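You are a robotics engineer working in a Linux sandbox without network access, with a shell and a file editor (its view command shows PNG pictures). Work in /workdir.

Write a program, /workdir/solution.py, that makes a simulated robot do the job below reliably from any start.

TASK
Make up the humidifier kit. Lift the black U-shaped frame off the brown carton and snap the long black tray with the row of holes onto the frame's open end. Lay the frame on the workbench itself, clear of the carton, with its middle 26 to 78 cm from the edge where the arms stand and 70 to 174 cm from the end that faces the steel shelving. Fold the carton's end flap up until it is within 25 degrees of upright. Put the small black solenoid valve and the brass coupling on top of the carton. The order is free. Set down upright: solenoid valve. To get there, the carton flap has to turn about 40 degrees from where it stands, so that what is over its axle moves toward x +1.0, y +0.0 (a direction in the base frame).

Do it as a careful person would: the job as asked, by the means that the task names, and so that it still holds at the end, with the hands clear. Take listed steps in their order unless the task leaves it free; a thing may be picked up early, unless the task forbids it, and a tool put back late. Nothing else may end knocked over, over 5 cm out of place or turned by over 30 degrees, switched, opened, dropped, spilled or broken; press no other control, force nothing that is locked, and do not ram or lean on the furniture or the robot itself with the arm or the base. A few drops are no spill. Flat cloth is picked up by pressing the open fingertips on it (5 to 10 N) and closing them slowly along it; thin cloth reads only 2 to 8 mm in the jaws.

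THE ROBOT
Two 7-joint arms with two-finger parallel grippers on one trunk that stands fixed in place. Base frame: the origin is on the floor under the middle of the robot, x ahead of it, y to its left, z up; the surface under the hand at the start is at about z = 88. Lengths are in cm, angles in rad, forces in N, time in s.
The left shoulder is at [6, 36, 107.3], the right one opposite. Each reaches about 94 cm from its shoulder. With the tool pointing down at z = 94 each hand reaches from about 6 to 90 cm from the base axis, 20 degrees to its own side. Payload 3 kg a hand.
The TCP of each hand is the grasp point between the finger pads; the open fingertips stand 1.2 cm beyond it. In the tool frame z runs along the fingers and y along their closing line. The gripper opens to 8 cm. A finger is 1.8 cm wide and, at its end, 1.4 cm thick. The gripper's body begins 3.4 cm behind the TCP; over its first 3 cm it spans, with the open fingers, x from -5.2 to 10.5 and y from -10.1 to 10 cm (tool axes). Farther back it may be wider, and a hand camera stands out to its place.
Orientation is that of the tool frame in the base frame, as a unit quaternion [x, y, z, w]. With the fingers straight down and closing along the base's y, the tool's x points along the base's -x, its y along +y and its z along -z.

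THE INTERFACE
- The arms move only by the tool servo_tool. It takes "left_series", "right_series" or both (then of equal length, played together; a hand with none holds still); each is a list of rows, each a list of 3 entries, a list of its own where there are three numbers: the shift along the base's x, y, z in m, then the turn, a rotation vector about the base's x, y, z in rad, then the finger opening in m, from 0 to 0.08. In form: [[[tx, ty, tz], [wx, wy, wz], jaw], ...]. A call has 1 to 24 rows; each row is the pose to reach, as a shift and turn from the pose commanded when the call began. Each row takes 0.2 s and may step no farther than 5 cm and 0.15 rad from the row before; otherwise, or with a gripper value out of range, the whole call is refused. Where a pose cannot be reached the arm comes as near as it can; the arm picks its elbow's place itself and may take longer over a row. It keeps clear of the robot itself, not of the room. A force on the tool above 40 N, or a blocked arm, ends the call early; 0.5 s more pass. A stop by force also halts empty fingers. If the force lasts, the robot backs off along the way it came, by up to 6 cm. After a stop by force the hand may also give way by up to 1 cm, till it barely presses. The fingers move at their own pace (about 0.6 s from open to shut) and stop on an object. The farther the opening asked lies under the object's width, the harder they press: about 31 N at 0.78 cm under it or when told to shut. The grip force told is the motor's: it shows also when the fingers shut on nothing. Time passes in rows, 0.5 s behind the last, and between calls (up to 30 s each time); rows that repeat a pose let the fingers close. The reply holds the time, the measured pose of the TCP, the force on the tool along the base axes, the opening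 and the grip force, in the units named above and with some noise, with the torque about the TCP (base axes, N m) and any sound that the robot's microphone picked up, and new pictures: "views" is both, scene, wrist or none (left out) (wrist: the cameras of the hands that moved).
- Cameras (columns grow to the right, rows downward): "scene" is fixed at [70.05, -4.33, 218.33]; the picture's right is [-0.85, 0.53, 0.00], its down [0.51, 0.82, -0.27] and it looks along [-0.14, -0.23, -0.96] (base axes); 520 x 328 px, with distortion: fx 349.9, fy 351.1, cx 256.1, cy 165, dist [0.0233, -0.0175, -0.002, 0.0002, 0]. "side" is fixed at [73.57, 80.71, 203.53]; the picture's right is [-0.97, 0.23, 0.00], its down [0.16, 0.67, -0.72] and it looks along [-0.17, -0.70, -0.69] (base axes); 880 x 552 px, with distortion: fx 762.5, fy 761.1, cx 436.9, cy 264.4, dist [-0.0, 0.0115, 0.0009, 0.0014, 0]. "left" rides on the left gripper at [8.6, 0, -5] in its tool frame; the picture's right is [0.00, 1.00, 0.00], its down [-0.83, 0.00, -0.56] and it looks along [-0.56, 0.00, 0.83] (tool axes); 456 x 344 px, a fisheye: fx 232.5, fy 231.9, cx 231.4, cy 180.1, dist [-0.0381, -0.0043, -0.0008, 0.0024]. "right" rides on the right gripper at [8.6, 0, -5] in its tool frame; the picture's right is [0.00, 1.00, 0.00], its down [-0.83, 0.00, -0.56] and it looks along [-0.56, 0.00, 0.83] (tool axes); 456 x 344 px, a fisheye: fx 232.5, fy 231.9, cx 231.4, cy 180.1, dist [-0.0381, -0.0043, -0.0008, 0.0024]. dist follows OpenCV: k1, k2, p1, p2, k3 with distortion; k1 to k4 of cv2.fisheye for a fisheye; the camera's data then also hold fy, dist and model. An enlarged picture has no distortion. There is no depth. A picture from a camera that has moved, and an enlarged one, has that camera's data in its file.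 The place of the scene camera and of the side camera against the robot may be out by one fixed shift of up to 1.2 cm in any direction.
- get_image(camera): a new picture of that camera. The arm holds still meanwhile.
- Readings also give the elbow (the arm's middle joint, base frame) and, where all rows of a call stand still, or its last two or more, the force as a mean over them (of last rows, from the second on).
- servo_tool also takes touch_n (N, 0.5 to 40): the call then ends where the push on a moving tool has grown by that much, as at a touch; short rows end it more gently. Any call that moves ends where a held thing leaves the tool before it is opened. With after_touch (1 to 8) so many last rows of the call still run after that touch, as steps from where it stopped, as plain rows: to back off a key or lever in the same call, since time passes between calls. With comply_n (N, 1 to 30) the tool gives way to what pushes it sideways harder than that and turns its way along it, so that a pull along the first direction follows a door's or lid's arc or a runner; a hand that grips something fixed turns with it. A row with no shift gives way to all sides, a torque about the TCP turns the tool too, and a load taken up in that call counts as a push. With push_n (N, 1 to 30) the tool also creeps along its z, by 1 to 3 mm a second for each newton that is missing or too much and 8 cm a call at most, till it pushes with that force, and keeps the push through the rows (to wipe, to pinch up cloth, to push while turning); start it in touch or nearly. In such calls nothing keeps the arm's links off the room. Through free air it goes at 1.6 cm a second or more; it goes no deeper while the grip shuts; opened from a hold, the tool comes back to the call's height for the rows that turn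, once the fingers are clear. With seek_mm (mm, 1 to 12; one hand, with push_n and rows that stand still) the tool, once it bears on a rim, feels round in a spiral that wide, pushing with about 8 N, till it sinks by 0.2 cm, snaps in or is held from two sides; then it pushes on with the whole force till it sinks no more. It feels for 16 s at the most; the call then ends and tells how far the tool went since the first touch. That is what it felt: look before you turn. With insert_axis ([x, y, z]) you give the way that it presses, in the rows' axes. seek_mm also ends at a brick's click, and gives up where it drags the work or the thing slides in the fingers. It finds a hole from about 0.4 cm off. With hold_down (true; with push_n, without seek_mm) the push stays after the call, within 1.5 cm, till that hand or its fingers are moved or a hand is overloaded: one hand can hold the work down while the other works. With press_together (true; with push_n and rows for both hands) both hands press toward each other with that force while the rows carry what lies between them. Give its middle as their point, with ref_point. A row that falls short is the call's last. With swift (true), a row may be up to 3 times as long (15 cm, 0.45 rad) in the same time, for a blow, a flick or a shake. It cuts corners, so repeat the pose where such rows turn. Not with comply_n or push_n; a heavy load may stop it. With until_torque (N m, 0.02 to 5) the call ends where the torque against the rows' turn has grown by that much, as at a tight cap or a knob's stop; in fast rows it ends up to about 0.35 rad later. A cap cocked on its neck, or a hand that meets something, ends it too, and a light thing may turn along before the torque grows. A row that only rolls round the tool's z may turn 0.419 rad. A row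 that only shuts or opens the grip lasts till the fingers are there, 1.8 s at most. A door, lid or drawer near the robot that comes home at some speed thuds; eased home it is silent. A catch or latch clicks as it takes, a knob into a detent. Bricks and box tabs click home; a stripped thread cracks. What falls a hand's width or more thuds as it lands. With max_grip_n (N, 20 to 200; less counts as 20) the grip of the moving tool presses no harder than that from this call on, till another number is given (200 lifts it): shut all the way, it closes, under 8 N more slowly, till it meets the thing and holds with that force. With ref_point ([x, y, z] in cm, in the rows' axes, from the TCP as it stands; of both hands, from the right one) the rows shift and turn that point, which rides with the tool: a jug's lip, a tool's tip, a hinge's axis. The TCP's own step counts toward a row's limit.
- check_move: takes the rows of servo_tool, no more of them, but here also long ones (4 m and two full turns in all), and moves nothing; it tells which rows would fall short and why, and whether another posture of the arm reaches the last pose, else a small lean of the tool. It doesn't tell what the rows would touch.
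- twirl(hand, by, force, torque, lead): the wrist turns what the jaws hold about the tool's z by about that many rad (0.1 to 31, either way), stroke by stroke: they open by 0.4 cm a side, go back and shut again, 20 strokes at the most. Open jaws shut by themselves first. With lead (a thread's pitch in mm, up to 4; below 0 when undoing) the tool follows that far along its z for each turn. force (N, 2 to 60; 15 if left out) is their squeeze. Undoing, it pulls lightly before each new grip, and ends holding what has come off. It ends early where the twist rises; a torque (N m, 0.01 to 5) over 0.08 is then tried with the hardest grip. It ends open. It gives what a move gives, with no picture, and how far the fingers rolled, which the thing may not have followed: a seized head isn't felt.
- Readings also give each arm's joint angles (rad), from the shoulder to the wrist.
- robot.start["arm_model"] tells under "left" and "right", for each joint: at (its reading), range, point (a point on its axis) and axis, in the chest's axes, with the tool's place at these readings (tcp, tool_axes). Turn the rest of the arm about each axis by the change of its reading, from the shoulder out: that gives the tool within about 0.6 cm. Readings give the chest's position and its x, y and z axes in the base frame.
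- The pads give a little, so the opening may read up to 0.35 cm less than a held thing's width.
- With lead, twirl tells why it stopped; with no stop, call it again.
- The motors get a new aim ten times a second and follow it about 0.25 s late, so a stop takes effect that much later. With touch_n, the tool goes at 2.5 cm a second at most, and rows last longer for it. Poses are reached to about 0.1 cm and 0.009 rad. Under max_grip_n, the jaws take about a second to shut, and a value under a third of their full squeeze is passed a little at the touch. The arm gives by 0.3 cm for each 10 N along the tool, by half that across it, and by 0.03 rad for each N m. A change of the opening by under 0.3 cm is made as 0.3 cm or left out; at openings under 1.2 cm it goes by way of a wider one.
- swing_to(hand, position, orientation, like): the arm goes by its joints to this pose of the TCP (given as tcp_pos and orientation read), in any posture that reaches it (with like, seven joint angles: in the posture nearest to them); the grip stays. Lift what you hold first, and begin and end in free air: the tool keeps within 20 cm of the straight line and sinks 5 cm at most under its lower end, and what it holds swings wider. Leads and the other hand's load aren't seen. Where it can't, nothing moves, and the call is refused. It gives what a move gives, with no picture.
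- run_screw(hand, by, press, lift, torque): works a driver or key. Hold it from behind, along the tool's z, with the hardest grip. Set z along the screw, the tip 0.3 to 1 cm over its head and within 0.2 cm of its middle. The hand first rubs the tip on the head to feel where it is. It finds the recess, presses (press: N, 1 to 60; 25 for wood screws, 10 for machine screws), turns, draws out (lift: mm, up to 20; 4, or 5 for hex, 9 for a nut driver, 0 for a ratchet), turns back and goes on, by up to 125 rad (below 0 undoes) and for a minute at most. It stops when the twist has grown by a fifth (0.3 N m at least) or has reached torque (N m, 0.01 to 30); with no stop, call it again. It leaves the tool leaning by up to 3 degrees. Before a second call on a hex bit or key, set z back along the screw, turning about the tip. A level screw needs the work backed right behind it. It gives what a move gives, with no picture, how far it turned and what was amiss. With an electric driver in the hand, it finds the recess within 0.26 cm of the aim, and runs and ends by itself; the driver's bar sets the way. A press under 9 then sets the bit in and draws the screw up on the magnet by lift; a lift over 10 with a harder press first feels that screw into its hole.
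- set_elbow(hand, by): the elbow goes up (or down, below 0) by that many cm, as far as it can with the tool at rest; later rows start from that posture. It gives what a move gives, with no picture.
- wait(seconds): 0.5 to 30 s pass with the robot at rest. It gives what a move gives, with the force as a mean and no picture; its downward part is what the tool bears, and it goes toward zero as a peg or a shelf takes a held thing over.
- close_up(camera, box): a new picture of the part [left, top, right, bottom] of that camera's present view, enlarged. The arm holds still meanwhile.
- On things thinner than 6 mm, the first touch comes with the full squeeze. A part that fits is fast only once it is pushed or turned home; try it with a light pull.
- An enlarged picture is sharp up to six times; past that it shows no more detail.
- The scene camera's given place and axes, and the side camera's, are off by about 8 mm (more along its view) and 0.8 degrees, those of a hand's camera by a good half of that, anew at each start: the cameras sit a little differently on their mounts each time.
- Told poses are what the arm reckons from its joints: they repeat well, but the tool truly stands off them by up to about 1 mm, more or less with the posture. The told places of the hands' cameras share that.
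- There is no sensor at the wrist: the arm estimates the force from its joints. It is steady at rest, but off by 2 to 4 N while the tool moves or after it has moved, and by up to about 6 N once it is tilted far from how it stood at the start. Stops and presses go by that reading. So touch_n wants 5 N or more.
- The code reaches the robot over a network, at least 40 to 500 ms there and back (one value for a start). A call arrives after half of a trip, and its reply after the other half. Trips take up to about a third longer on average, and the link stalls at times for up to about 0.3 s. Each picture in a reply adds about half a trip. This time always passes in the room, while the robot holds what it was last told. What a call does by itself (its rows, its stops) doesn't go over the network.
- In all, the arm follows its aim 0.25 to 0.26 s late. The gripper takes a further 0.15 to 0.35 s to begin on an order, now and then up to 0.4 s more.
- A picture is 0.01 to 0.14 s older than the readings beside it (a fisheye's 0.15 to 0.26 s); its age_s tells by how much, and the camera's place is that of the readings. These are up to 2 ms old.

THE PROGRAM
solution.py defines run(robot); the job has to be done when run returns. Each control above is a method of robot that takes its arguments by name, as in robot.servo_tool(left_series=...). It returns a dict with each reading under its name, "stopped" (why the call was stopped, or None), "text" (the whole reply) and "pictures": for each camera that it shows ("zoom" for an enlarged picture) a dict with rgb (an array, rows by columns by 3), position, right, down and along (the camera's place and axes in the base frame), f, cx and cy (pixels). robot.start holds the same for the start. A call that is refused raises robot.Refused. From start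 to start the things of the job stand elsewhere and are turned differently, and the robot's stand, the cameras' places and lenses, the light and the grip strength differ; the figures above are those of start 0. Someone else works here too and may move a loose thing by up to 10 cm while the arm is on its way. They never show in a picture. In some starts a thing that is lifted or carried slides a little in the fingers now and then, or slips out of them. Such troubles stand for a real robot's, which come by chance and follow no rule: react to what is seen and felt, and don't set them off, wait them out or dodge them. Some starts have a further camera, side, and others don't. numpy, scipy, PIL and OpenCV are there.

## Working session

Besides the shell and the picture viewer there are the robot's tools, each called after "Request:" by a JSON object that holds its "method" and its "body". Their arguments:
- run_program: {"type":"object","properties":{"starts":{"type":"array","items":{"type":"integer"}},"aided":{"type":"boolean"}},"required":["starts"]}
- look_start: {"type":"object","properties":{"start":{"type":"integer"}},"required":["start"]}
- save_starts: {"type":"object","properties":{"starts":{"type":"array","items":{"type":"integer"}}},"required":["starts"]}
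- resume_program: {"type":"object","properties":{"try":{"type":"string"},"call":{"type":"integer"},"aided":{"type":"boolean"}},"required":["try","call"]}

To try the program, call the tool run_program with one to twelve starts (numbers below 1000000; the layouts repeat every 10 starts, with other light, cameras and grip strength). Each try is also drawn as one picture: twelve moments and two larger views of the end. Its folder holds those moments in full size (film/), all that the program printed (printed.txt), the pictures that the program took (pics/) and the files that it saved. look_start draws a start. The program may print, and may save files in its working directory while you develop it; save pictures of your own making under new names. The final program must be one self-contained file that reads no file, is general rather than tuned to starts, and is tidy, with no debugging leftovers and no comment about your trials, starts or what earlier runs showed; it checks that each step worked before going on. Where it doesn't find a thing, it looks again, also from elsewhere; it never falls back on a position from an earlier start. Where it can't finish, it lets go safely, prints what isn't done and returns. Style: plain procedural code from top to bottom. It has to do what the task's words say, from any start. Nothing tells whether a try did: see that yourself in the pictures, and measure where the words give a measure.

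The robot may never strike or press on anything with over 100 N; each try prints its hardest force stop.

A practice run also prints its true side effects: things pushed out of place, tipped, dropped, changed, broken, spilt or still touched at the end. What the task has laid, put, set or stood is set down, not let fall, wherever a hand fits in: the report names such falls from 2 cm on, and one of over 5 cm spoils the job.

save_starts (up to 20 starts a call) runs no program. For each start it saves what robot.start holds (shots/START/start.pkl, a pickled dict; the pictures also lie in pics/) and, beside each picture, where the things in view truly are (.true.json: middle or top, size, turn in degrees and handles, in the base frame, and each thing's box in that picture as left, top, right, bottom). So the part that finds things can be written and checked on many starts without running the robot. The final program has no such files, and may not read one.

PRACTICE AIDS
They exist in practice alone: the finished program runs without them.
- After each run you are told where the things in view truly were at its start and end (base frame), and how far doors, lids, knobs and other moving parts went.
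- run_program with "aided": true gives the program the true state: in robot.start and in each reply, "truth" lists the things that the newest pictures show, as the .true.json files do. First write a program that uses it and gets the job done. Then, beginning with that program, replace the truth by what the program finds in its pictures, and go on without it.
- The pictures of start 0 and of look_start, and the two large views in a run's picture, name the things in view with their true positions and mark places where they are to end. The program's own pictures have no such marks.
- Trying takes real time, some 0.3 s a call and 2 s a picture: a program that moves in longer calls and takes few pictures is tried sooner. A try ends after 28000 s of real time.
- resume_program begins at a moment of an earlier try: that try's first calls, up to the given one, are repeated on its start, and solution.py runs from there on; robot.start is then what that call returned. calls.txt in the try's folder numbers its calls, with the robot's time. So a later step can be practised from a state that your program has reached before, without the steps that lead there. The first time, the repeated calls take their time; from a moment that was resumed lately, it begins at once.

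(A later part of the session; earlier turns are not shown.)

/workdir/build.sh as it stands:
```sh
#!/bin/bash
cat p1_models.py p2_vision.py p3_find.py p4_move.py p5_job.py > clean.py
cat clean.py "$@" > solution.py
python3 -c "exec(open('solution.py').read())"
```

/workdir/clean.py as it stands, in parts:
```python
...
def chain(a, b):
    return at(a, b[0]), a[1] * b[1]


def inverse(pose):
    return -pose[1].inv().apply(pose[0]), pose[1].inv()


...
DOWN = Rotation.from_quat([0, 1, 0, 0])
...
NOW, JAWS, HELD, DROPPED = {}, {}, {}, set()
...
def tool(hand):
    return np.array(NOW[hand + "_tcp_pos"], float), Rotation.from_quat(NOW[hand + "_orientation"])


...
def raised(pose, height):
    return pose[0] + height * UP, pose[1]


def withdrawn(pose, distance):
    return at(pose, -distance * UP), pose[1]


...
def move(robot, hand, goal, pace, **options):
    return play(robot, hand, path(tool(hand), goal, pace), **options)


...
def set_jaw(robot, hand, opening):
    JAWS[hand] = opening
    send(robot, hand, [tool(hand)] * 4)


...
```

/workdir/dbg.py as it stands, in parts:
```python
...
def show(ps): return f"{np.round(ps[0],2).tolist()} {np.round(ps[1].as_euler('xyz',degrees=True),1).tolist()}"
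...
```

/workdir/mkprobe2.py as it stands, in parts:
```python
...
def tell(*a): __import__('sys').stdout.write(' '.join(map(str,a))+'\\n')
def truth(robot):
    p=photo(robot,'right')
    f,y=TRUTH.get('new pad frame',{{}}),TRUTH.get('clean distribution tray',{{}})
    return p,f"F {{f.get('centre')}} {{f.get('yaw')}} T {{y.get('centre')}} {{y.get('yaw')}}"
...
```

Request:
{"method": "run_program", "body": {"starts": [100,101,102,103,104,105,106,107,108,109]}}

```text
start 100: the program ran to its end; ended at 650 s after 397 calls; force stops 0; side effects: none; picture: runs/080_start100/film.png
truly, at the start (base frame, cm): new pad frame middle [53.0, -4.8, 95.8], turned 180.0 degrees; grey workbench top [82.0, -35.0, 88.0], turned -90.0 degrees; carton flap middle [31.1, -2.0, 89.7], turned to 45.0 degrees (shut 0.0, open 170.0); brass coupling middle [67.0, -82.8, 89.4], turned 117.0 degrees; water panel carton middle [50.1, -2.0, 90.5], turned 0.0 degrees; solenoid valve middle [78.6, -31.0, 90.9], turned 80.0 degrees; clean distribution tray middle [55.0, -35.0, 90.5], turned 0.0 degrees; tuck tongue middle [30.1, -2.0, 91.9], turned to -0.0 degrees (shut 0.0, open 95.0)
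truly, at the end (base frame, cm): new pad frame middle [87.1, 3.6, 91.2], turned -166.0 degrees; grey workbench top [82.0, -35.0, 88.0], turned -90.0 degrees; carton flap middle [32.3, -1.9, 90.3], turned to 18.5 degrees (shut 0.0, open 170.0); brass coupling middle [45.4, -6.8, 94.4], turned 119.0 degrees; water panel carton middle [50.5, -2.0, 90.5], turned 0.0 degrees; solenoid valve middle [57.4, 2.8, 95.9], turned 120.0 degrees; ink pad middle [65.4, 48.5, 88.6], turned -90.0 degrees; cleaning cloth middle [45.5, 70.4, 88.3], its own corners [[31.1, 83.5, 88.3], [32.5, 56.7, 88.6], [59.7, 57.8, 88.1], [59.0, 84.4, 88.3]], 96% lying open
truly, parts that move: carton flap turns from 0 (shut) to 170 (open) degrees: 45 at the start, 18.5 to 45 on the way, 18.5 at the end; tuck tongue turns from 0 (shut) to 95 (open) degrees: -0 at the start, -0 to 0.3 on the way, 0.3 at the end; ink pad lid turns from 0 (shut) to 180 (open) degrees: 180 at the start, 180 to 180 on the way, 180 at the end; parcel scale tare button slides from 0 (shut) to 2 (open) mm: -0 at the start, -0 to -0 on the way, -0 at the end; spray bottle trigger turns from 0 (shut) to 20 (open) degrees: -0 at the start, -0 to -0 on the way, -0 at the end; power switch turns from 0 (shut) to 70 (open) degrees: 0 at the start, 0 to 0 on the way, 0 at the end; humidity dial turns from 0 (shut) to 270 (open) degrees: 0 at the start, 0 to 0 on the way, 0 at the end; water valve lever turns from 0 (shut) to 90 (open) degrees: 0 at the start, 0 to 0 on the way, 0 at the end
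The kit is made up.

start 101: the program ran to its end; ended at 726 s after 523 calls; force stops 0; side effects: none; picture: runs/080_start101/film.png
truly, at the start (base frame, cm): new pad frame middle [48.0, -4.8, 95.8], turned 180.0 degrees; grey workbench top [77.0, -35.0, 88.0], turned -90.0 degrees; carton flap middle [26.1, -2.0, 89.7], turned to 45.0 degrees (shut 0.0, open 170.0); brass coupling middle [68.6, -58.8, 89.4], turned -162.0 degrees; water panel carton middle [45.1, -2.0, 90.5], turned 0.0 degrees; solenoid valve middle [74.4, -32.6, 90.9], turned -81.0 degrees; clean distribution tray middle [50.0, -35.0, 90.5], turned 0.0 degrees; tuck tongue middle [25.1, -2.0, 91.9], turned to -0.0 degrees (shut 0.0, open 95.0)
truly, at the end (base frame, cm): new pad frame middle [79.9, 3.9, 91.2], turned -180.0 degrees; grey workbench top [77.0, -35.0, 88.0], turned -90.0 degrees; carton flap middle [27.4, -1.9, 90.3], turned to 18.5 degrees (shut 0.0, open 170.0); brass coupling middle [40.5, -7.0, 94.4], turned -150.0 degrees; water panel carton middle [45.6, -1.9, 90.5], turned 0.0 degrees; solenoid valve middle [53.5, 3.2, 95.9], turned -61.0 degrees; ink pad middle [60.4, 48.5, 88.6], turned -90.0 degrees; rubber stamp middle [64.0, 60.0, 91.9], turned -86.0 degrees; cleaning cloth middle [40.5, 70.4, 88.3], its own corners [[26.1, 83.5, 88.3], [27.5, 56.7, 88.6], [54.7, 57.8, 88.1], [54.0, 84.4, 88.3]], 96% lying open; ink pad lid middle [67.8, 48.5, 88.2], turned to 180.0 degrees (shut 0.0, open 180.0)
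truly, parts that move: carton flap turns from 0 (shut) to 170 (open) degrees: 45 at the start, 18.4 to 45 on the way, 18.5 at the end; tuck tongue turns from 0 (shut) to 95 (open) degrees: -0 at the start, -0 to 0.3 on the way, 0.3 at the end; ink pad lid turns from 0 (shut) to 180 (open) degrees: 180 at the start, 180 to 180 on the way, 180 at the end; spray bottle trigger turns from 0 (shut) to 20 (open) degrees: -0 at the start, -0 to -0 on the way, -0 at the end; power switch turns from 0 (shut) to 70 (open) degrees: 0 at the start, 0 to 0 on the way, 0 at the end; humidity dial turns from 0 (shut) to 270 (open) degrees: 0 at the start, 0 to 0 on the way, 0 at the end; parcel scale tare button slides from 0 (shut) to 2 (open) mm: -0 at the start, -0 to -0 on the way, -0 at the end; water valve lever turns from 0 (shut) to 90 (open) degrees: 0 at the start, 0 to 0 on the way, 0 at the end
Setback: the tray did not snap on.
Setback: the valve is no longer where it was.
Setback: the coupling slipped out of the hand.
The kit is made up.

start 102: the program ran to its end; ended at 574 s after 383 calls; force stops 0; side effects: none; picture: runs/080_start102/film.png
truly, at the start (base frame, cm): new pad frame middle [48.0, -4.8, 95.8], turned 180.0 degrees; grey workbench top [77.0, -35.0, 88.0], turned -90.0 degrees; carton flap middle [26.1, -2.0, 89.7], turned to 45.0 degrees (shut 0.0, open 170.0); brass coupling middle [36.0, -64.9, 89.4], turned -34.0 degrees; water panel carton middle [45.1, -2.0, 90.5], turned 0.0 degrees; solenoid valve middle [54.9, -47.7, 90.9], turned -19.0 degrees; clean distribution tray middle [50.0, -35.0, 90.5], turned 0.0 degrees
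truly, at the end (base frame, cm): new pad frame middle [79.9, -0.3, 91.3], turned 180.0 degrees; grey workbench top [77.0, -35.0, 88.0], turned -90.0 degrees; carton flap middle [27.5, -1.9, 90.3], turned to 18.5 degrees (shut 0.0, open 170.0); brass coupling middle [40.6, -6.7, 94.4], turned 120.0 degrees; water panel carton middle [45.6, -2.0, 90.5], turned 0.0 degrees; solenoid valve middle [53.4, 3.4, 95.9], turned -60.0 degrees; ink pad middle [60.4, 48.5, 88.6], turned -90.0 degrees; rubber stamp middle [64.0, 60.0, 91.9], turned -86.0 degrees; cleaning cloth middle [40.5, 70.4, 88.3], its own corners [[26.1, 83.5, 88.3], [27.5, 56.7, 88.6], [54.7, 57.8, 88.1], [54.0, 84.4, 88.3]], 96% lying open; ink pad lid middle [67.8, 48.5, 88.2], turned to 180.0 degrees (shut 0.0, open 180.0)
truly, parts that move: carton flap turns from 0 (shut) to 170 (open) degrees: 45 at the start, 18.4 to 45 on the way, 18.5 at the end; ink pad lid turns from 0 (shut) to 180 (open) degrees: 180 at the start, 180 to 180 on the way, 180 at the end; tuck tongue turns from 0 (shut) to 95 (open) degrees: -0 at the start, -0 to 0.3 on the way, 0.3 at the end; spray bottle trigger turns from 0 (shut) to 20 (open) degrees: -0 at the start, -0 to -0 on the way, -0 at the end; power switch turns from 0 (shut) to 70 (open) degrees: 0 at the start, 0 to 0 on the way, 0 at the end; humidity dial turns from 0 (shut) to 270 (open) degrees: 0 at the start, 0 to 0 on the way, 0 at the end; parcel scale tare button slides from 0 (shut) to 2 (open) mm: -0 at the start, -0 to -0 on the way, -0 at the end; water valve lever turns from 0 (shut) to 90 (open) degrees: 0 at the start, 0 to 0 on the way, 0 at the end
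The kit is made up.

start 103: the program ran to its end; ended at 567 s after 384 calls; force stops 0; side effects: none; picture: runs/080_start103/film.png
truly, at the start (base frame, cm): new pad frame middle [48.0, -4.8, 95.8], turned 180.0 degrees; grey workbench top [77.0, -35.0, 88.0], turned -90.0 degrees; carton flap middle [26.1, -2.0, 89.7], turned to 45.0 degrees (shut 0.0, open 170.0); brass coupling middle [67.1, -66.9, 89.4], turned -112.0 degrees; water panel carton middle [45.1, -2.0, 90.5], turned 0.0 degrees; solenoid valve middle [73.9, -29.3, 90.9], turned 8.0 degrees; clean distribution tray middle [50.0, -35.0, 90.5], turned 0.0 degrees; tuck tongue middle [25.1, -2.0, 91.9], turned to -0.0 degrees (shut 0.0, open 95.0)
truly, at the end (base frame, cm): new pad frame middle [79.0, -0.1, 91.2], turned 180.0 degrees; grey workbench top [77.0, -35.0, 88.0], turned -90.0 degrees; carton flap middle [27.1, -2.0, 90.3], turned to 18.5 degrees (shut 0.0, open 170.0); brass coupling middle [40.1, -7.1, 94.4], turned -60.0 degrees; water panel carton middle [45.3, -2.0, 90.5], turned 0.0 degrees; solenoid valve middle [52.8, 3.0, 95.9], turned -60.0 degrees; ink pad middle [60.4, 48.5, 88.6], turned -90.0 degrees; ink pad lid middle [67.8, 48.5, 88.2], turned to 180.0 degrees (shut 0.0, open 180.0)
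truly, parts that move: carton flap turns from 0 (shut) to 170 (open) degrees: 45 at the start, 18.5 to 45 on the way, 18.5 at the end; tuck tongue turns from 0 (shut) to 95 (open) degrees: -0 at the start, -0 to 0.1 on the way, 0.1 at the end; ink pad lid turns from 0 (shut) to 180 (open) degrees: 180 at the start, 180 to 180 on the way, 180 at the end; parcel scale tare button slides from 0 (shut) to 2 (open) mm: -0 at the start, -0 to -0 on the way, -0 at the end; spray bottle trigger turns from 0 (shut) to 20 (open) degrees: -0 at the start, -0 to -0 on the way, -0 at the end; power switch turns from 0 (shut) to 70 (open) degrees: 0 at the start, 0 to 0 on the way, 0 at the end; humidity dial turns from 0 (shut) to 270 (open) degrees: 0 at the start, 0 to 0 on the way, 0 at the end; water valve lever turns from 0 (shut) to 90 (open) degrees: 0 at the start, 0 to 0 on the way, 0 at the end
The kit is made up.

start 104: the program ran to its end; ended at 588 s after 392 calls; force stops 0; side effects: none; picture: runs/080_start104/film.png
truly, at the start (base frame, cm): new pad frame middle [53.0, -4.8, 95.8], turned 180.0 degrees; grey workbench top [82.0, -35.0, 88.0], turned -90.0 degrees; carton flap middle [31.1, -2.0, 89.7], turned to 45.0 degrees (shut 0.0, open 170.0); brass coupling middle [32.8, -55.9, 89.4], turned 145.0 degrees; water panel carton middle [50.1, -2.0, 90.5], turned 0.0 degrees; solenoid valve middle [79.4, -55.5, 90.9], turned -49.0 degrees; clean distribution tray middle [55.0, -35.0, 90.5], turned 0.0 degrees; tuck tongue middle [30.1, -2.0, 91.9], turned to -0.0 degrees (shut 0.0, open 95.0)
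truly, at the end (base frame, cm): new pad frame middle [87.1, 3.5, 91.2], turned -165.0 degrees; grey workbench top [82.0, -35.0, 88.0], turned -90.0 degrees; carton flap middle [32.3, -2.0, 90.3], turned to 18.5 degrees (shut 0.0, open 170.0); brass coupling middle [45.5, -7.0, 94.4], turned -60.0 degrees; water panel carton middle [50.5, -2.0, 90.5], turned 0.0 degrees; solenoid valve middle [58.2, 3.1, 95.9], turned -60.0 degrees; ink pad middle [65.4, 48.5, 88.6], turned -90.0 degrees; cleaning cloth middle [45.5, 70.4, 88.3], its own corners [[31.1, 83.5, 88.3], [32.5, 56.7, 88.6], [59.7, 57.8, 88.1], [59.0, 84.4, 88.3]], 96% lying open
truly, parts that move: carton flap turns from 0 (shut) to 170 (open) degrees: 45 at the start, 18.5 to 45 on the way, 18.5 at the end; tuck tongue turns from 0 (shut) to 95 (open) degrees: -0 at the start, -0 to 0.3 on the way, 0.2 at the end; ink pad lid turns from 0 (shut) to 180 (open) degrees: 180 at the start, 180 to 180 on the way, 180 at the end; parcel scale tare button slides from 0 (shut) to 2 (open) mm: -0 at the start, -0 to -0 on the way, -0 at the end; spray bottle trigger turns from 0 (shut) to 20 (open) degrees: -0 at the start, -0 to -0 on the way, -0 at the end; humidity dial turns from 0 (shut) to 270 (open) degrees: 0 at the start, 0 to 0 on the way, 0 at the end; power switch turns from 0 (shut) to 70 (open) degrees: 0 at the start, 0 to 0 on the way, 0 at the end
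The kit is made up.

start 105: the program ran to its end; ended at 636 s after 454 calls; force stops 0; side effects: none; picture: runs/080_start105/film.png
truly, at the start (base frame, cm): new pad frame middle [48.0, 5.2, 95.8], turned 180.0 degrees; grey workbench top [77.0, -25.0, 88.0], turned -90.0 degrees; carton flap middle [26.1, 8.0, 89.7], turned to 45.0 degrees (shut 0.0, open 170.0); brass coupling middle [41.2, -72.7, 89.4], turned -113.0 degrees; water panel carton middle [45.1, 8.0, 90.5], turned 0.0 degrees; solenoid valve middle [51.8, -34.1, 90.9], turned 6.0 degrees; clean distribution tray middle [50.0, -25.0, 90.5], turned 0.0 degrees; tuck tongue middle [25.1, 8.0, 91.9], turned to -0.0 degrees (shut 0.0, open 95.0)
truly, at the end (base frame, cm): new pad frame middle [79.6, 9.9, 91.2], turned -180.0 degrees; grey workbench top [77.0, -25.0, 88.0], turned -90.0 degrees; carton flap middle [27.3, 8.1, 90.3], turned to 18.5 degrees (shut 0.0, open 170.0); brass coupling middle [40.3, 3.0, 94.4], turned -30.0 degrees; water panel carton middle [45.4, 8.1, 90.5], turned 0.0 degrees; solenoid valve middle [52.6, 12.6, 95.9], turned 150.0 degrees; ink pad middle [60.4, 58.5, 88.6], turned -90.0 degrees; power switch middle [66.4, -89.5, 112.6], turned to 0.0 degrees (shut 0.0, open 70.0)
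truly, parts that move: carton flap turns from 0 (shut) to 170 (open) degrees: 45 at the start, 18.5 to 45 on the way, 18.5 at the end; tuck tongue turns from 0 (shut) to 95 (open) degrees: -0 at the start, -0 to 0.2 on the way, 0.1 at the end; power switch turns from 0 (shut) to 70 (open) degrees: 0 at the start, 0 to 0 on the way, 0 at the end; ink pad lid turns from 0 (shut) to 180 (open) degrees: 180 at the start, 180 to 180 on the way, 180 at the end; parcel scale tare button slides from 0 (shut) to 2 (open) mm: -0 at the start, -0 to -0 on the way, -0 at the end; spray bottle trigger turns from 0 (shut) to 20 (open) degrees: -0 at the start, -0 to -0 on the way, -0 at the end; humidity dial turns from 0 (shut) to 270 (open) degrees: 0 at the start, 0 to 0 on the way, 0 at the end; blower switch turns from 0 (shut) to 70 (open) degrees: 0 at the start, 0 to 0 on the way, 0 at the end
Setback: the coupling slipped out of the hand.
The kit is made up.

start 106: the program ran to its end; ended at 573 s after 413 calls; force stops 0; side effects: pipe coupling tipped; picture: runs/080_start106/film.png
truly, at the start (base frame, cm): new pad frame middle [48.0, -4.8, 95.8], turned 180.0 degrees; grey workbench top [77.0, -35.0, 88.0], turned -90.0 degrees; carton flap middle [26.1, -2.0, 89.7], turned to 45.0 degrees (shut 0.0, open 170.0); brass coupling middle [33.1, -82.4, 89.4], turned -106.0 degrees; water panel carton middle [45.1, -2.0, 90.5], turned 0.0 degrees; solenoid valve middle [73.0, -40.7, 90.9], turned 121.0 degrees; clean distribution tray middle [50.0, -35.0, 90.5], turned 0.0 degrees; tuck tongue middle [25.1, -2.0, 91.9], turned to -0.0 degrees (shut 0.0, open 95.0)
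truly, at the end (base frame, cm): new pad frame middle [79.7, -0.4, 91.2], turned 180.0 degrees; grey workbench top [77.0, -35.0, 88.0], turned -90.0 degrees; carton flap middle [27.3, -2.0, 90.3], turned to 18.5 degrees (shut 0.0, open 170.0); brass coupling middle [40.3, -7.1, 94.3], turned 30.0 degrees; water panel carton middle [45.5, -2.0, 90.5], turned 0.0 degrees; solenoid valve middle [52.7, 2.7, 95.9], turned 120.0 degrees; ink pad middle [60.4, 48.5, 88.6], turned -90.0 degrees; rubber stamp middle [64.0, 60.0, 91.9], turned -86.0 degrees; cleaning cloth middle [40.6, 70.4, 88.3], its own corners [[26.2, 83.5, 88.3], [27.5, 56.7, 88.6], [54.7, 57.8, 88.1], [54.0, 84.4, 88.3]], 96% lying open; ink pad lid middle [67.8, 48.5, 88.2], turned to 180.0 degrees (shut 0.0, open 180.0)
truly, parts that move: carton flap turns from 0 (shut) to 170 (open) degrees: 45 at the start, 18.4 to 45 on the way, 18.5 at the end; tuck tongue turns from 0 (shut) to 95 (open) degrees: -0 at the start, -0 to 0.3 on the way, 0.2 at the end; ink pad lid turns from 0 (shut) to 180 (open) degrees: 180 at the start, 180 to 180 on the way, 180 at the end; parcel scale tare button slides from 0 (shut) to 2 (open) mm: -0 at the start, -0 to -0 on the way, -0 at the end; spray bottle trigger turns from 0 (shut) to 20 (open) degrees: -0 at the start, -0 to -0 on the way, -0 at the end; power switch turns from 0 (shut) to 70 (open) degrees: 0 at the start, 0 to 0 on the way, 0 at the end; humidity dial turns from 0 (shut) to 270 (open) degrees: 0 at the start, 0 to 0 on the way, 0 at the end; water valve lever turns from 0 (shut) to 90 (open) degrees: 0 at the start, 0 to 0 on the way, 0 at the end
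Setback: the coupling slipped out of the hand.
The kit is made up.

start 107: the program ran to its end; ended at 566 s after 383 calls; force stops 0; side effects: none; picture: runs/080_start107/film.png
truly, at the start (base frame, cm): new pad frame middle [48.0, 0.2, 95.8], turned 180.0 degrees; grey workbench top [77.0, -30.0, 88.0], turned -90.0 degrees; carton flap middle [26.1, 3.0, 89.7], turned to 45.0 degrees (shut 0.0, open 170.0); brass coupling middle [38.7, -70.0, 89.4], turned 134.0 degrees; water panel carton middle [45.1, 3.0, 90.5], turned 0.0 degrees; solenoid valve middle [52.9, -51.2, 90.9], turned -148.0 degrees; clean distribution tray middle [50.0, -30.0, 90.5], turned 0.0 degrees
truly, at the end (base frame, cm): new pad frame middle [79.9, 4.0, 91.2], turned -180.0 degrees; grey workbench top [77.0, -30.0, 88.0], turned -90.0 degrees; carton flap middle [27.4, 3.1, 90.3], turned to 18.5 degrees (shut 0.0, open 170.0); brass coupling middle [40.6, -1.9, 94.4], turned 120.0 degrees; water panel carton middle [45.6, 3.0, 90.5], turned 0.0 degrees; solenoid valve middle [53.4, 8.2, 95.9], turned -60.0 degrees; ink pad middle [60.4, 53.5, 88.6], turned -90.0 degrees; rubber stamp middle [64.0, 65.0, 91.9], turned -86.0 degrees; ink pad lid middle [67.8, 53.5, 88.2], turned to 180.0 degrees (shut 0.0, open 180.0)
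truly, parts that move: carton flap turns from 0 (shut) to 170 (open) degrees: 45 at the start, 18.4 to 45 on the way, 18.5 at the end; ink pad lid turns from 0 (shut) to 180 (open) degrees: 180 at the start, 180 to 180 on the way, 180 at the end; tuck tongue turns from 0 (shut) to 95 (open) degrees: -0 at the start, -0 to 0.3 on the way, 0.3 at the end; spray bottle trigger turns from 0 (shut) to 20 (open) degrees: -0 at the start, -0 to -0 on the way, -0 at the end; power switch turns from 0 (shut) to 70 (open) degrees: 0 at the start, 0 to 0 on the way, 0 at the end; humidity dial turns from 0 (shut) to 270 (open) degrees: 0 at the start, 0 to 0 on the way, 0 at the end; blower switch turns from 0 (shut) to 70 (open) degrees: 0 at the start, 0 to 0 on the way, 0 at the end; parcel scale tare button slides from 0 (shut) to 2 (open) mm: -0 at the start, -0 to -0 on the way, -0 at the end
The kit is made up.

start 108: the program ran to its end; ended at 1919 s after 1103 calls; force stops 0; side effects: water tray tipped; picture: runs/080_start108/film.png
truly, at the start (base frame, cm): new pad frame middle [48.0, -4.8, 95.8], turned 180.0 degrees; grey workbench top [77.0, -35.0, 88.0], turned -90.0 degrees; carton flap middle [26.1, -2.0, 89.7], turned to 45.0 degrees (shut 0.0, open 170.0); brass coupling middle [30.4, -63.9, 89.4], turned 52.0 degrees; water panel carton middle [45.1, -2.0, 90.5], turned 0.0 degrees; solenoid valve middle [60.8, -58.8, 90.9], turned -179.0 degrees; clean distribution tray middle [50.0, -35.0, 90.5], turned 0.0 degrees; tuck tongue middle [25.1, -2.0, 91.9], turned to -0.0 degrees (shut 0.0, open 95.0)
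truly, at the end (base frame, cm): new pad frame middle [79.3, 3.1, 90.8], turned -180.0 degrees; grey workbench top [77.0, -35.0, 88.0], turned -90.0 degrees; carton flap middle [27.4, -2.0, 90.3], turned to 18.5 degrees (shut 0.0, open 170.0); brass coupling middle [40.4, -7.0, 94.4], turned 120.0 degrees; water panel carton middle [45.5, -2.0, 90.5], turned 0.0 degrees; solenoid valve middle [52.5, 2.8, 95.9], turned 120.0 degrees; ink pad middle [60.4, 48.5, 88.6], turned -90.0 degrees; rubber stamp middle [64.0, 60.0, 91.9], turned -86.0 degrees; cleaning cloth middle [40.5, 70.4, 88.3], its own corners [[26.1, 83.5, 88.3], [27.5, 56.7, 88.6], [54.7, 57.8, 88.1], [54.0, 84.4, 88.3]], 96% lying open; ink pad lid middle [67.8, 48.5, 88.2], turned to 180.0 degrees (shut 0.0, open 180.0)
truly, parts that move: carton flap turns from 0 (shut) to 170 (open) degrees: 45 at the start, 18.4 to 45 on the way, 18.5 at the end; tuck tongue turns from 0 (shut) to 95 (open) degrees: -0 at the start, -0 to 0.3 on the way, 0.3 at the end; ink pad lid turns from 0 (shut) to 180 (open) degrees: 180 at the start, 180 to 180 on the way, 180 at the end; spray bottle trigger turns from 0 (shut) to 20 (open) degrees: -0 at the start, -0 to -0 on the way, -0 at the end; power switch turns from 0 (shut) to 70 (open) degrees: 0 at the start, 0 to 0 on the way, 0 at the end; humidity dial turns from 0 (shut) to 270 (open) degrees: 0 at the start, 0 to 0 on the way, 0 at the end; parcel scale tare button slides from 0 (shut) to 2 (open) mm: -0 at the start, -0 to -0 on the way, -0 at the end; water valve lever turns from 0 (shut) to 90 (open) degrees: 0 at the start, 0 to 0 on the way, 0 at the end
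Setback: the tray did not snap on.
Setback: the tray has come away with the hand.
Setback: the tray is not to be seen.
Setback: the tray is not to be seen.
Setback: the tray is not to be seen.
Setback: the tray is not to be seen.
Setback: the tray is not to be seen.
Setback: the tray is not to be seen.
Setback: the tray cannot be put back on its feet.
Setback: the tray cannot be put back on its feet.
Setback: the tray cannot be put back on its feet.
Setback: the tray cannot be put back on its feet.
Setback: the tray cannot be put back on its feet.
Setback: the tray cannot be put back on its feet.
Setback: the tray cannot be put back on its feet.
Setback: the tray cannot be put back on its feet.
Setback: the tray cannot be put back on its feet.
Setback: the tray cannot be put back on its feet.
Setback: the tray cannot be put back on its feet.
Setback: the tray cannot be put back on its feet.
Setback: the tray cannot be put back on its feet.
Setback: the tray cannot be put back on its feet.
Setback: the tray cannot be put back on its feet.
Not done: the frame is not laid with the tray on it.

start 109: the program ran to its end; ended at 644 s after 391 calls; force stops 0; side effects: none; picture: runs/080_start109/film.png
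truly, at the start (base frame, cm): new pad frame middle [48.0, 0.2, 95.8], turned 180.0 degrees; grey workbench top [77.0, -30.0, 88.0], turned -90.0 degrees; carton flap middle [26.1, 3.0, 89.7], turned to 45.0 degrees (shut 0.0, open 170.0); brass coupling middle [58.0, -64.5, 89.4], turned -171.0 degrees; water panel carton middle [45.1, 3.0, 90.5], turned 0.0 degrees; solenoid valve middle [71.7, -25.5, 90.9], turned 33.0 degrees; clean distribution tray middle [50.0, -30.0, 90.5], turned 0.0 degrees
truly, at the end (base frame, cm): new pad frame middle [80.1, 4.7, 91.2], turned 179.0 degrees; grey workbench top [77.0, -30.0, 88.0], turned -90.0 degrees; carton flap middle [27.4, 3.0, 90.3], turned to 18.5 degrees (shut 0.0, open 170.0); brass coupling middle [40.6, -1.9, 94.4], turned -60.0 degrees; water panel carton middle [45.5, 3.0, 90.5], turned 0.0 degrees; solenoid valve middle [52.8, 7.8, 95.9], turned 120.0 degrees; ink pad middle [60.4, 53.5, 88.6], turned -90.0 degrees; rubber stamp middle [64.0, 65.0, 91.9], turned -86.0 degrees; ink pad lid middle [67.8, 53.5, 88.2], turned to 180.0 degrees (shut 0.0, open 180.0)
truly, parts that move: carton flap turns from 0 (shut) to 170 (open) degrees: 45 at the start, 18.4 to 45 on the way, 18.5 at the end; ink pad lid turns from 0 (shut) to 180 (open) degrees: 180 at the start, 180 to 180 on the way, 180 at the end; tuck tongue turns from 0 (shut) to 95 (open) degrees: -0 at the start, -0 to 0.4 on the way, 0.4 at the end; parcel scale tare button slides from 0 (shut) to 2 (open) mm: -0 at the start, -0 to -0 on the way, -0 at the end; spray bottle trigger turns from 0 (shut) to 20 (open) degrees: -0 at the start, -0 to -0 on the way, -0 at the end; power switch turns from 0 (shut) to 70 (open) degrees: 0 at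 the start, 0 to 0 on the way, 0 at the end; blower switch turns from 0 (shut) to 70 (open) degrees: 0 at the start, 0 to 0 on the way, 0 at the end; water valve lever turns from 0 (shut) to 90 (open) degrees: 0 at the start, 0 to 0 on the way, 0 at the end
The kit is made up.
```

View /workdir/runs/080_start108/film.png

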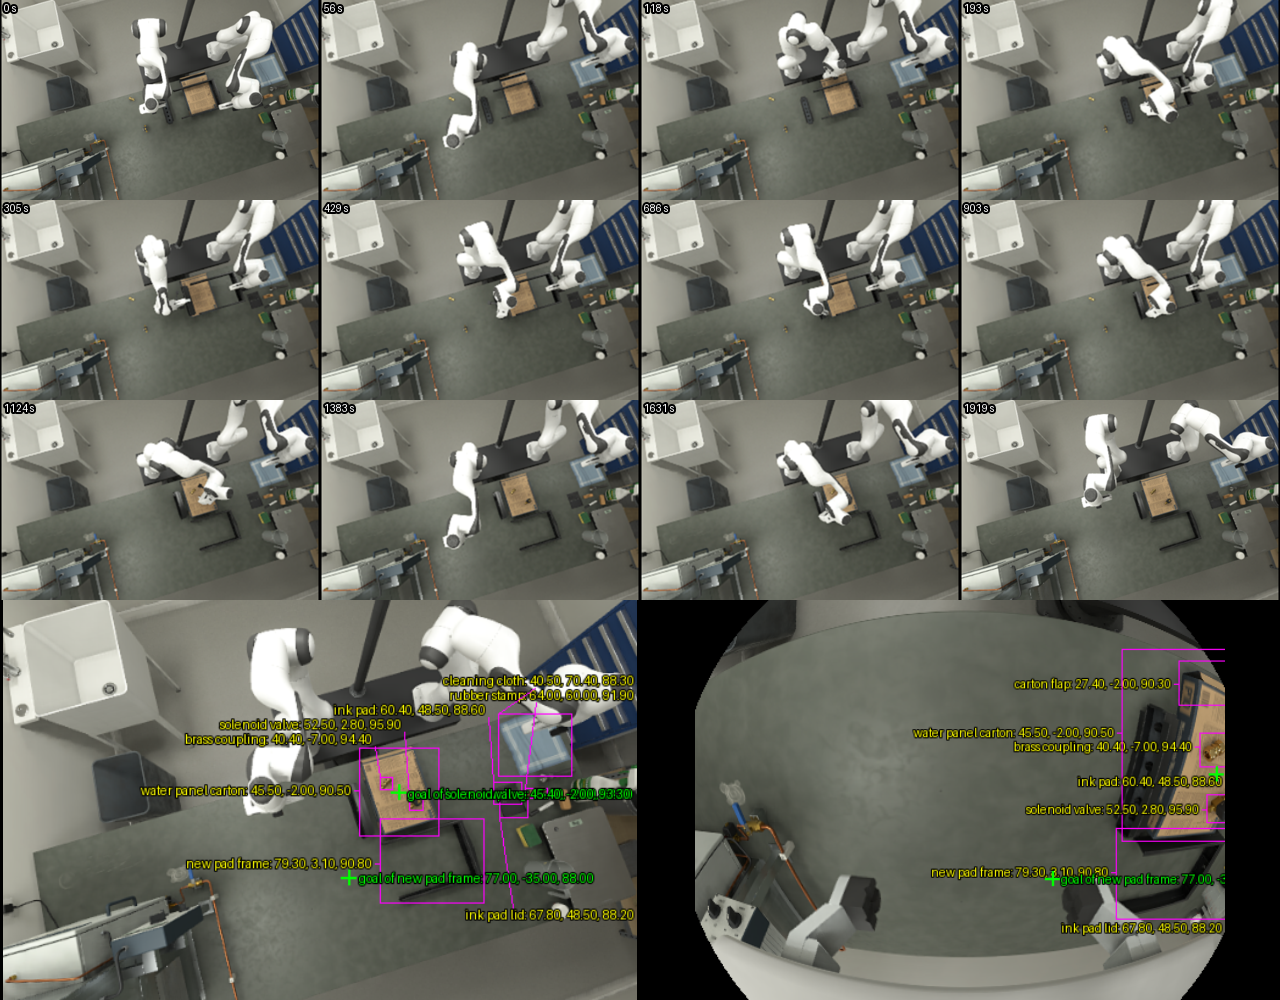

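```bash
cd /workdir && ls runs/080_start108 && ls runs/080_start108/pics | head -90 | grep png | tr '\n' ' '; sed -n 135,330p runs/080_start108/calls.txt | awk '{printf "%s:%s%s ", $1,$2,($4=="servo_tool"?"":"("$4")")}'; echo; cat mkprobe.py; cat rp.py | head -30
```

```text
calls.txt
film
film.png
pics
printed.txt
solution.py
000_left.png 000_right.png 000_scene.png 000_side.png 008_left.png 009_right.png 016_left.png 020_left.png 027_left.png 032_left.png 040_right.png 046_right.png 053_right.png 057_right.png 063_right.png 068_right.png 072_right.png 077_right.png 092_right.png 096_right.png 1003_right.png 1007_right.png 1014_right.png 1018_right.png 101_right.png 1022_right.png 1028_right.png 1032_right.png 1036_right.png 1042_right.png 1046_right.png 1050_right.png 1057_right.png 105_right.png 1063_right.png 1069_right.png 1073_right.png 1080_left.png 1084_left.png 1090_left.png 1094_left.png 1100_right.png 1104_right.png 1109_right.png 110_right.png 135:196.6(check_move) 136:197.5 137:199.9 138:200.0(check_move) 139:202.7 140:202.8(check_move) 141:204.2 142:205.1 143:206.2 144:209.2 145:211.3 146:212.9 147:213.0(check_move) 148:216.9 149:217.0(check_move) 150:218.7 151:219.5 152:220.2 153:221.0 154:221.8 155:222.5 156:223.2 157:224.0 158:224.8 159:225.5 160:226.3 161:227.2 162:228.2 163:229.1 164:230.1 165:231.0 166:232.0 167:232.9 168:233.9 169:234.9 170:235.8 171:236.8 172:237.7 173:238.7 174:239.6 175:240.6 176:241.5 177:245.0 178:246.7(check_move) 179:252.0 180:253.0 181:253.0(check_move) 182:258.6 183:260.3 184:261.7 185:261.8(check_move) 186:263.9 187:264.0(check_move) 188:267.5 189:267.6(check_move) 190:268.6 191:268.7(check_move) 192:273.0 193:273.1(check_move) 194:274.1 195:274.2(check_move) 196:277.1 197:277.2(check_move) 198:278.1 199:278.5(check_move)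 200:281.5 201:281.5(check_move) 202:282.5 203:282.6(check_move) 204:284.9 205:285.0(check_move) 206:285.9 207:288.1 208:288.2(check_move) 209:291.2 210:291.4(check_move) 211:292.8 212:293.7 213:294.7 214:297.7 215:299.6 216:301.2 217:301.3(check_move) 218:305.2 219:305.3(check_move) 220:307.0 221:307.8 222:308.5 223:309.3 224:310.0 225:310.8 226:311.6 227:312.3 228:313.1 229:313.8 230:314.6 231:315.5 232:316.5 233:317.4 234:318.4 235:319.3 236:320.3 237:321.2 238:322.2 239:323.1 240:324.1 241:325.1 242:326.0 243:327.0 244:327.9 245:328.9 246:329.8 247:330.8 248:332.5 249:333.3 250:334.0 251:335.0 252:335.7 253:336.5 254:337.3 255:338.0 256:338.8 257:339.6 258:340.3 259:341.5 260:342.6 261:343.4 262:344.1 263:344.9 264:345.6 265:346.4 266:347.1 267:347.9 268:349.3 269:350.4 270:351.2 271:351.9 272:352.7 273:353.4 274:354.2 275:355.0 276:356.1 277:356.9 278:357.6 279:358.4 280:359.1 281:360.1 282:363.7 283:365.6 284:366.8(check_move) 285:370.8 286:370.8(check_move) 287:375.0 288:376.9 289:378.3 290:378.3(check_move) 291:380.9 292:381.0(check_move) 293:381.9 294:382.0(check_move) 295:386.6 296:386.6(check_move) 297:387.6 298:387.7(check_move) 299:390.7 300:390.7(check_move) 301:391.7 302:403.3 303:403.4(check_move) 304:406.9 305:407.0(check_move) 306:409.6 307:412.9 308:414.5 309:416.4 310:416.5(check_move) 311:418.1 312:418.1(check_move) 313:423.3 314:423.4(check_move) 315:424.3 316:424.4(check_move) 317:428.8 318:428.9(check_move) 319:429.8 320:429.9(check_move) 321:432.9 322:432.9(check_move) 323:433.9 324:446.6(check_move) 325:450.0 326:450.1(check_move) 327:453.0 328:453.1(check_move) 329:454.0 330:454.1(check_move) 
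"""usage: mkprobe.py RUN PIC probe.py  -> solution.py with the state of that picture and run() = probe(robot)"""
import sys,pickle,base64,zlib,subprocess,numpy as np
subprocess.run(['./build.sh','dbg.py'])
D=pickle.load(open(f'runs/{sys.argv[1]}/data.pkl','rb'));d=D['log'][int(sys.argv[2])]
room=dict(D['room']);room['bare']=np.round(room['bare'],1).astype(np.float32)
pl=lambda p:(p[0].tolist(),p[1].as_quat().tolist())
st=dict(mounts={h:{k:v.tolist() for k,v in m.items()} for h,m in d['mounts'].items()},colour={h:c.tolist() for h,c in d['colour'].items()},
  places={n:pl(p) for n,p in d['places'].items()},held={h:(n,pl(p)) for h,(n,p) in d['held'].items()},room={k:np.asarray(v).tolist() for k,v in room.items()})
blob=base64.b64encode(zlib.compress(pickle.dumps(st)))
s=open('solution.py').read()+f'''
import base64,zlib
def restore(robot):
    st=pickle.loads(zlib.decompress(base64.b64decode({blob!r})))
    up=lambda p:(np.array(p[0]),Rotation.from_quat(p[1]))
    MOUNTS.update({{h:{{k:np.array(v) for k,v in m.items()}} for h,m in st['mounts'].items()}})
    BENCH_COLOUR.update({{h:np.float32(c) for h,c in st['colour'].items()}})
    PLACES.update({{n:up(p) for n,p in st['places'].items()}});HELD.update({{h:(n,up(p)) for h,(n,p) in st['held'].items()}})
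    ROOM.update(st['room']);ROOM['bare']=np.float32(ROOM['bare'])
    NOW.update(robot.start);JAWS.update({{h:0 if h in HELD else round(NOW[h+'_width']) for h in OTHER}})
def _run(robot):
    restore(robot);probe(robot)
def tell(*a): __import__('sys').stdout.write(' '.join(map(str,a))+'\\n')
'''+open(sys.argv[3]).read()
open('solution.py','w').write(s)
import json
from PIL import Image
exec(open('dl.py').read().split("if __name__")[0])
CAMROT=Rotation.from_matrix(np.column_stack([[0,1,0],[-0.829,0,-0.559],[-0.559,0,0.829]]))
def rawpic(run,name,jaw=8):
    j=json.load(open(f'runs/{run}/pics/{name}.json'));raw=dict(j);raw['rgb']=np.array(Image.open(f'runs/{run}/pics/{name}.png').convert('RGB'))
    cam=np.array(j['position'],float),Rotation.from_matrix(np.column_stack([j['right'],j['down'],j['along']]))
    t=chain(cam,inverse((LENS_PLACE,CAMROT)))
    return develop(raw,name.split('_')[1],t,jaw)
```

```bash
cd /workdir && ls runs/080_start108/pics | grep -E "^[0-9]{3}_.*png" | awk -F_ '$1>125 && $1<330' | tr '\n' ' '; cat mont.py; cat mkprobe2.py; cat e36.py | head -20; ls runs/080_start101/pics | grep -E "^[0-9]{3}_.*png" | awk -F_ '$1>125 && $1<290' | tr '\n' ' '
```

```text
126_left.png 130_left.png 136_left.png 142_left.png 154_right.png 158_right.png 165_right.png 201_right.png 217_right.png 222_right.png 226_right.png 230_right.png 234_right.png 241_right.png 327_right.png import pickle,cv2,numpy as np,sys
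for cam,sc,cols in (('scene',1,3),('side',0.7,3),('right',1,4),('left',1,4)):
    ims=[]
    for i in range(10):
        s=pickle.load(open(f'shots/{i}/start.pkl','rb'))
        im=cv2.resize(s['pictures'][cam]['rgb'],None,fx=sc,fy=sc,interpolation=cv2.INTER_AREA)[:,:,::-1].copy()
        cv2.putText(im,str(i),(5,20),0,0.7,(0,255,255),2)
        ims.append(im)
    while len(ims)%cols: ims.append(ims[0]*0)
    cv2.imwrite(f'v/m_{cam}.png',np.vstack([np.hstack(ims[i:i+cols]) for i in range(0,len(ims),cols)]))
"""usage: mkprobe2.py RUN probe.py : probe with the right camera's mount learnt from that run's pictures"""
import sys,subprocess,glob,os
subprocess.run(['./build.sh','dbg.py'])
exec(open('rp.py').read())
base=sys.argv[1]
first=sorted(glob.glob(f'runs/{base}/pics/*_right.png'),key=lambda f:int(os.path.basename(f).split('_')[0]))[1]
learn_mount(rawpic(base,os.path.basename(first)[:-4]))
s=open('solution.py').read()+f'''
import re
def tell(*a): __import__('sys').stdout.write(' '.join(map(str,a))+'\\n')
def truth(robot):
    p=photo(robot,'right')
    f,y=TRUTH.get('new pad frame',{{}}),TRUTH.get('clean distribution tray',{{}})
    return p,f"F {{f.get('centre')}} {{f.get('yaw')}} T {{y.get('centre')}} {{y.get('yaw')}}"
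def _run(robot):
    NOW.update(robot.start);JAWS.update(left=0,right=0)
    MOUNTS['right']=dict(error=np.array({MOUNTS['right']['error'].tolist()}),weight=np.array({MOUNTS['right']['weight'].tolist()}))
    BENCH_COLOUR['right']=np.float32({BENCH_COLOUR['right'].tolist()})
    HELD['right']='tray',inverse((np.array([0,0,0.4]),DOWN))
    probe(robot)
'''+open(sys.argv[2]).read()
open('solution.py','w').write(s)

def tell(*a): __import__('sys').stdout.write(' '.join(map(str,a))+'\n')
import re
def nudge(robot,hand,shift):
    _nudge(robot,hand,shift)
    tell(np.round(shift[1],2),np.round(NOW['right_wrist_force']),np.round(NOW['left_wrist_force']),np.round(tool('left')[0][1],2),np.round(tool('left')[0]-tool('right')[0],2),NOW['right_width'],re.findall(r'heard.*',NOW['text']))
def _run(robot):
    NOW.update(robot.start);JAWS.update(left=0,right=0)
    def st(tag):
        NOW.update(robot.servo_tool(**series('right',[tool('right')]*2),views='wrist'))
        t=NOW['truth'];t={o['name']:o for o in (t['things'] if isinstance(t,dict) else t)}
        f,y=t.get('new pad frame',{}),t.get('clean distribution tray',{})
        tell(tag,'F',f.get('centre'),f.get('yaw'),f.get('foot_top_z'),'T',y.get('centre'),y.get('yaw'),y.get('tilt'),y.get('foot_top_z'),'R',show(tool('right')),'L',show(tool('left')),NOW['left_grasp_force'],NOW['right_grasp_force'])
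    st('before')
    try: tell(press_home(robot,tool('right')[1].apply(UP)))
    except Setback as s: tell(s,NOW['stopped'])
    st('after')
127_left.png 132_left.png 137_left.png 144_left.png 155_right.png 159_right.png 166_right.png 226_right.png 242_right.png 247_right.png 251_right.png 255_right.png 259_right.png 266_right.png 
```

```bash
cd /workdir && cat > e44.py <<'EOF'
def probe(robot):
    def st(tag):
        p,t=truth(robot);y=TRUTH.get('clean distribution tray',{});f=TRUTH.get('new pad frame',{})
        tell(tag,t,'tilt',f.get('tilt'),y.get('tilt'),'R',show(tool('right')),'L',np.round(tool('left')[0],2),'F',np.round(NOW['left_wrist_force']),NOW['right_width'])
    st('pressed');tell(TRUTH.get('clean distribution tray'));tell(TRUTH.get('new pad frame'))
    HELD.clear();start=tool('right')
    set_jaw(robot,'right',8);st('open')
    for d in (0.75,1.2,1.5,1.8,2.1):
        move(robot,'right',withdrawn(start,d),1);st(d)
EOF
python3 mkprobe2.py 080_start108 e44.py
```

```text
(no output)
```

Request:
{"method": "resume_program", "body": {"try": "080_start108", "call": 247, "aided": true}}

```text
start 108: the program ran to its end; ended at 344 s after 13 calls; force stops 0; side effects: pad frame is still touched; picture: runs/081_start108/film.png
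truly, at the start (base frame, cm): new pad frame middle [48.0, -4.8, 95.8], turned 180.0 degrees; grey workbench top [77.0, -35.0, 88.0], turned -90.0 degrees; carton flap middle [26.1, -2.0, 89.7], turned to 45.0 degrees (shut 0.0, open 170.0); brass coupling middle [30.4, -63.9, 89.4], turned 52.0 degrees; water panel carton middle [45.1, -2.0, 90.5], turned 0.0 degrees; solenoid valve middle [60.8, -58.8, 90.9], turned -179.0 degrees; clean distribution tray middle [50.0, -35.0, 90.5], turned 0.0 degrees; tuck tongue middle [25.1, -2.0, 91.9], turned to -0.0 degrees (shut 0.0, open 95.0)
truly, at the end (base frame, cm): new pad frame middle [48.2, 9.2, 104.9], turned 179.0 degrees; grey workbench top [77.0, -35.0, 88.0], turned -90.0 degrees; carton flap middle [27.4, -2.0, 90.3], turned to 18.5 degrees (shut 0.0, open 170.0); brass coupling middle [30.4, -63.9, 89.4], turned 52.0 degrees; water panel carton middle [45.5, -2.0, 90.5], turned 0.0 degrees; solenoid valve middle [60.8, -58.8, 90.9], turned -179.0 degrees; clean distribution tray middle [48.1, -8.3, 104.3], turned -1.0 degrees; tuck tongue middle [27.4, -2.0, 92.7], turned to 0.3 degrees (shut 0.0, open 95.0); ink pad middle [60.4, 48.5, 88.6], turned -90.0 degrees; ink pad lid middle [67.8, 48.5, 88.2], turned to 180.0 degrees (shut 0.0, open 180.0); rubber stamp middle [64.0, 60.0, 91.9], turned -86.0 degrees; sponge middle [82.0, 50.0, 89.6]
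truly, parts that move: carton flap turns from 0 (shut) to 170 (open) degrees: 45 at the start, 18.4 to 45 on the way, 18.5 at the end; tuck tongue turns from 0 (shut) to 95 (open) degrees: -0 at the start, -0 to 0.3 on the way, 0.3 at the end; ink pad lid turns from 0 (shut) to 180 (open) degrees: 180 at the start, 180 to 180 on the way, 180 at the end; spray bottle trigger turns from 0 (shut) to 20 (open) degrees: -0 at the start, -0 to -0 on the way, -0 at the end; power switch turns from 0 (shut) to 70 (open) degrees: 0 at the start, 0 to 0 on the way, 0 at the end; humidity dial turns from 0 (shut) to 270 (open) degrees: 0 at the start, 0 to 0 on the way, 0 at the end
pressed F [48.1, 9.2, 105.1] 179.0 T [47.9, -8.3, 104.7] -1.0 tilt 91 91 R [47.96, -8.64, 104.68] [88.9, 0.6, 179.5] L [ 48.45  26.4  107.64] F [-1.  1. -1.] 4.5
{'name': 'clean distribution tray', 'centre': [47.9, -8.3, 104.7], 'size': [26.4, 7.1, 5.0], 'yaw': -1.0, 'tilt': 91, 'foot_top_z': [100.9, 108.4]}
{'name': 'new pad frame', 'centre': [48.1, 9.2, 105.1], 'size': [27.2, 5.7, 39.6], 'yaw': 179.0, 'tilt': 91, 'foot_top_z': [101.7, 108.4]}
open F [48.2, 9.2, 104.9] 179.0 T [48.1, -8.3, 104.4] -1.0 tilt 92 92 R [47.9, -8.61, 104.75] [88.9, 0.6, 179.5] L [ 48.46  26.37 107.6 ] F [-0. -1. -2.] 8.0
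0.75 F [48.2, 9.2, 104.9] 179.0 T [48.1, -8.3, 104.3] -1.0 tilt 92 92 R [47.99, -9.37, 104.63] [88.9, 0.6, 179.5] L [ 48.47  26.37 107.6 ] F [-0. -1. -2.] 8.0
1.2 F [48.2, 9.2, 104.9] 179.0 T [48.1, -8.3, 104.3] -1.0 tilt 92 92 R [47.96, -9.8, 104.63] [88.9, 0.6, 179.5] L [ 48.46  26.37 107.6 ] F [-0. -1. -2.] 8.0
1.5 F [48.2, 9.2, 104.9] 179.0 T [48.1, -8.3, 104.3] -1.0 tilt 92 92 R [47.97, -10.15, 104.68] [88.9, 0.6, 179.5] L [ 48.46  26.38 107.6 ] F [-0. -1. -3.] 8.0
1.8 F [48.2, 9.2, 104.9] 179.0 T [48.1, -8.3, 104.3] -1.0 tilt 92 92 R [47.87, -10.48, 104.67] [88.9, 0.6, 179.5] L [ 48.46  26.38 107.6 ] F [-0. -1. -3.] 8.0
2.1 F [48.2, 9.2, 104.9] 179.0 T [48.1, -8.3, 104.3] -1.0 tilt 92 92 R [47.91, -10.7, 104.66] [88.9, 0.6, 179.5] L [ 48.46  26.37 107.6 ] F [-0. -1. -3.] 8.0
```

```bash
cd /workdir && cat > e45.py <<'EOF'
def probe(robot):
    HELD.clear()
    around=chain(inverse(tool('left')),tool('right'))
    def st(tag): tell(tag,'R',np.round(tool('right')[0],2),'L',np.round(tool('left')[0],3),np.round((tool('left')[1]*DOWN.inv()).as_rotvec(degrees=True),2),'F',np.round(NOW['left_wrist_force'],1),np.round(NOW['right_wrist_force'],1),NOW['right_width'])
    st('pressed');set_jaw(robot,'right',8);st('open')
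    for rise in (0,-0.5):
        start=raised(chain(tool('left'),around),rise)
        for d in (0,0.75,0.9,1.05,1.2,1.35,1.5,1.65,1.8):
            move(robot,'right',withdrawn(start,d),1);st(f'{rise} {d}')
        move(robot,'right',start,0.5)
    tell(truth(robot)[1])
EOF
python3 mkprobe2.py 080_start108 e45.py
```

```text
(no output)
```

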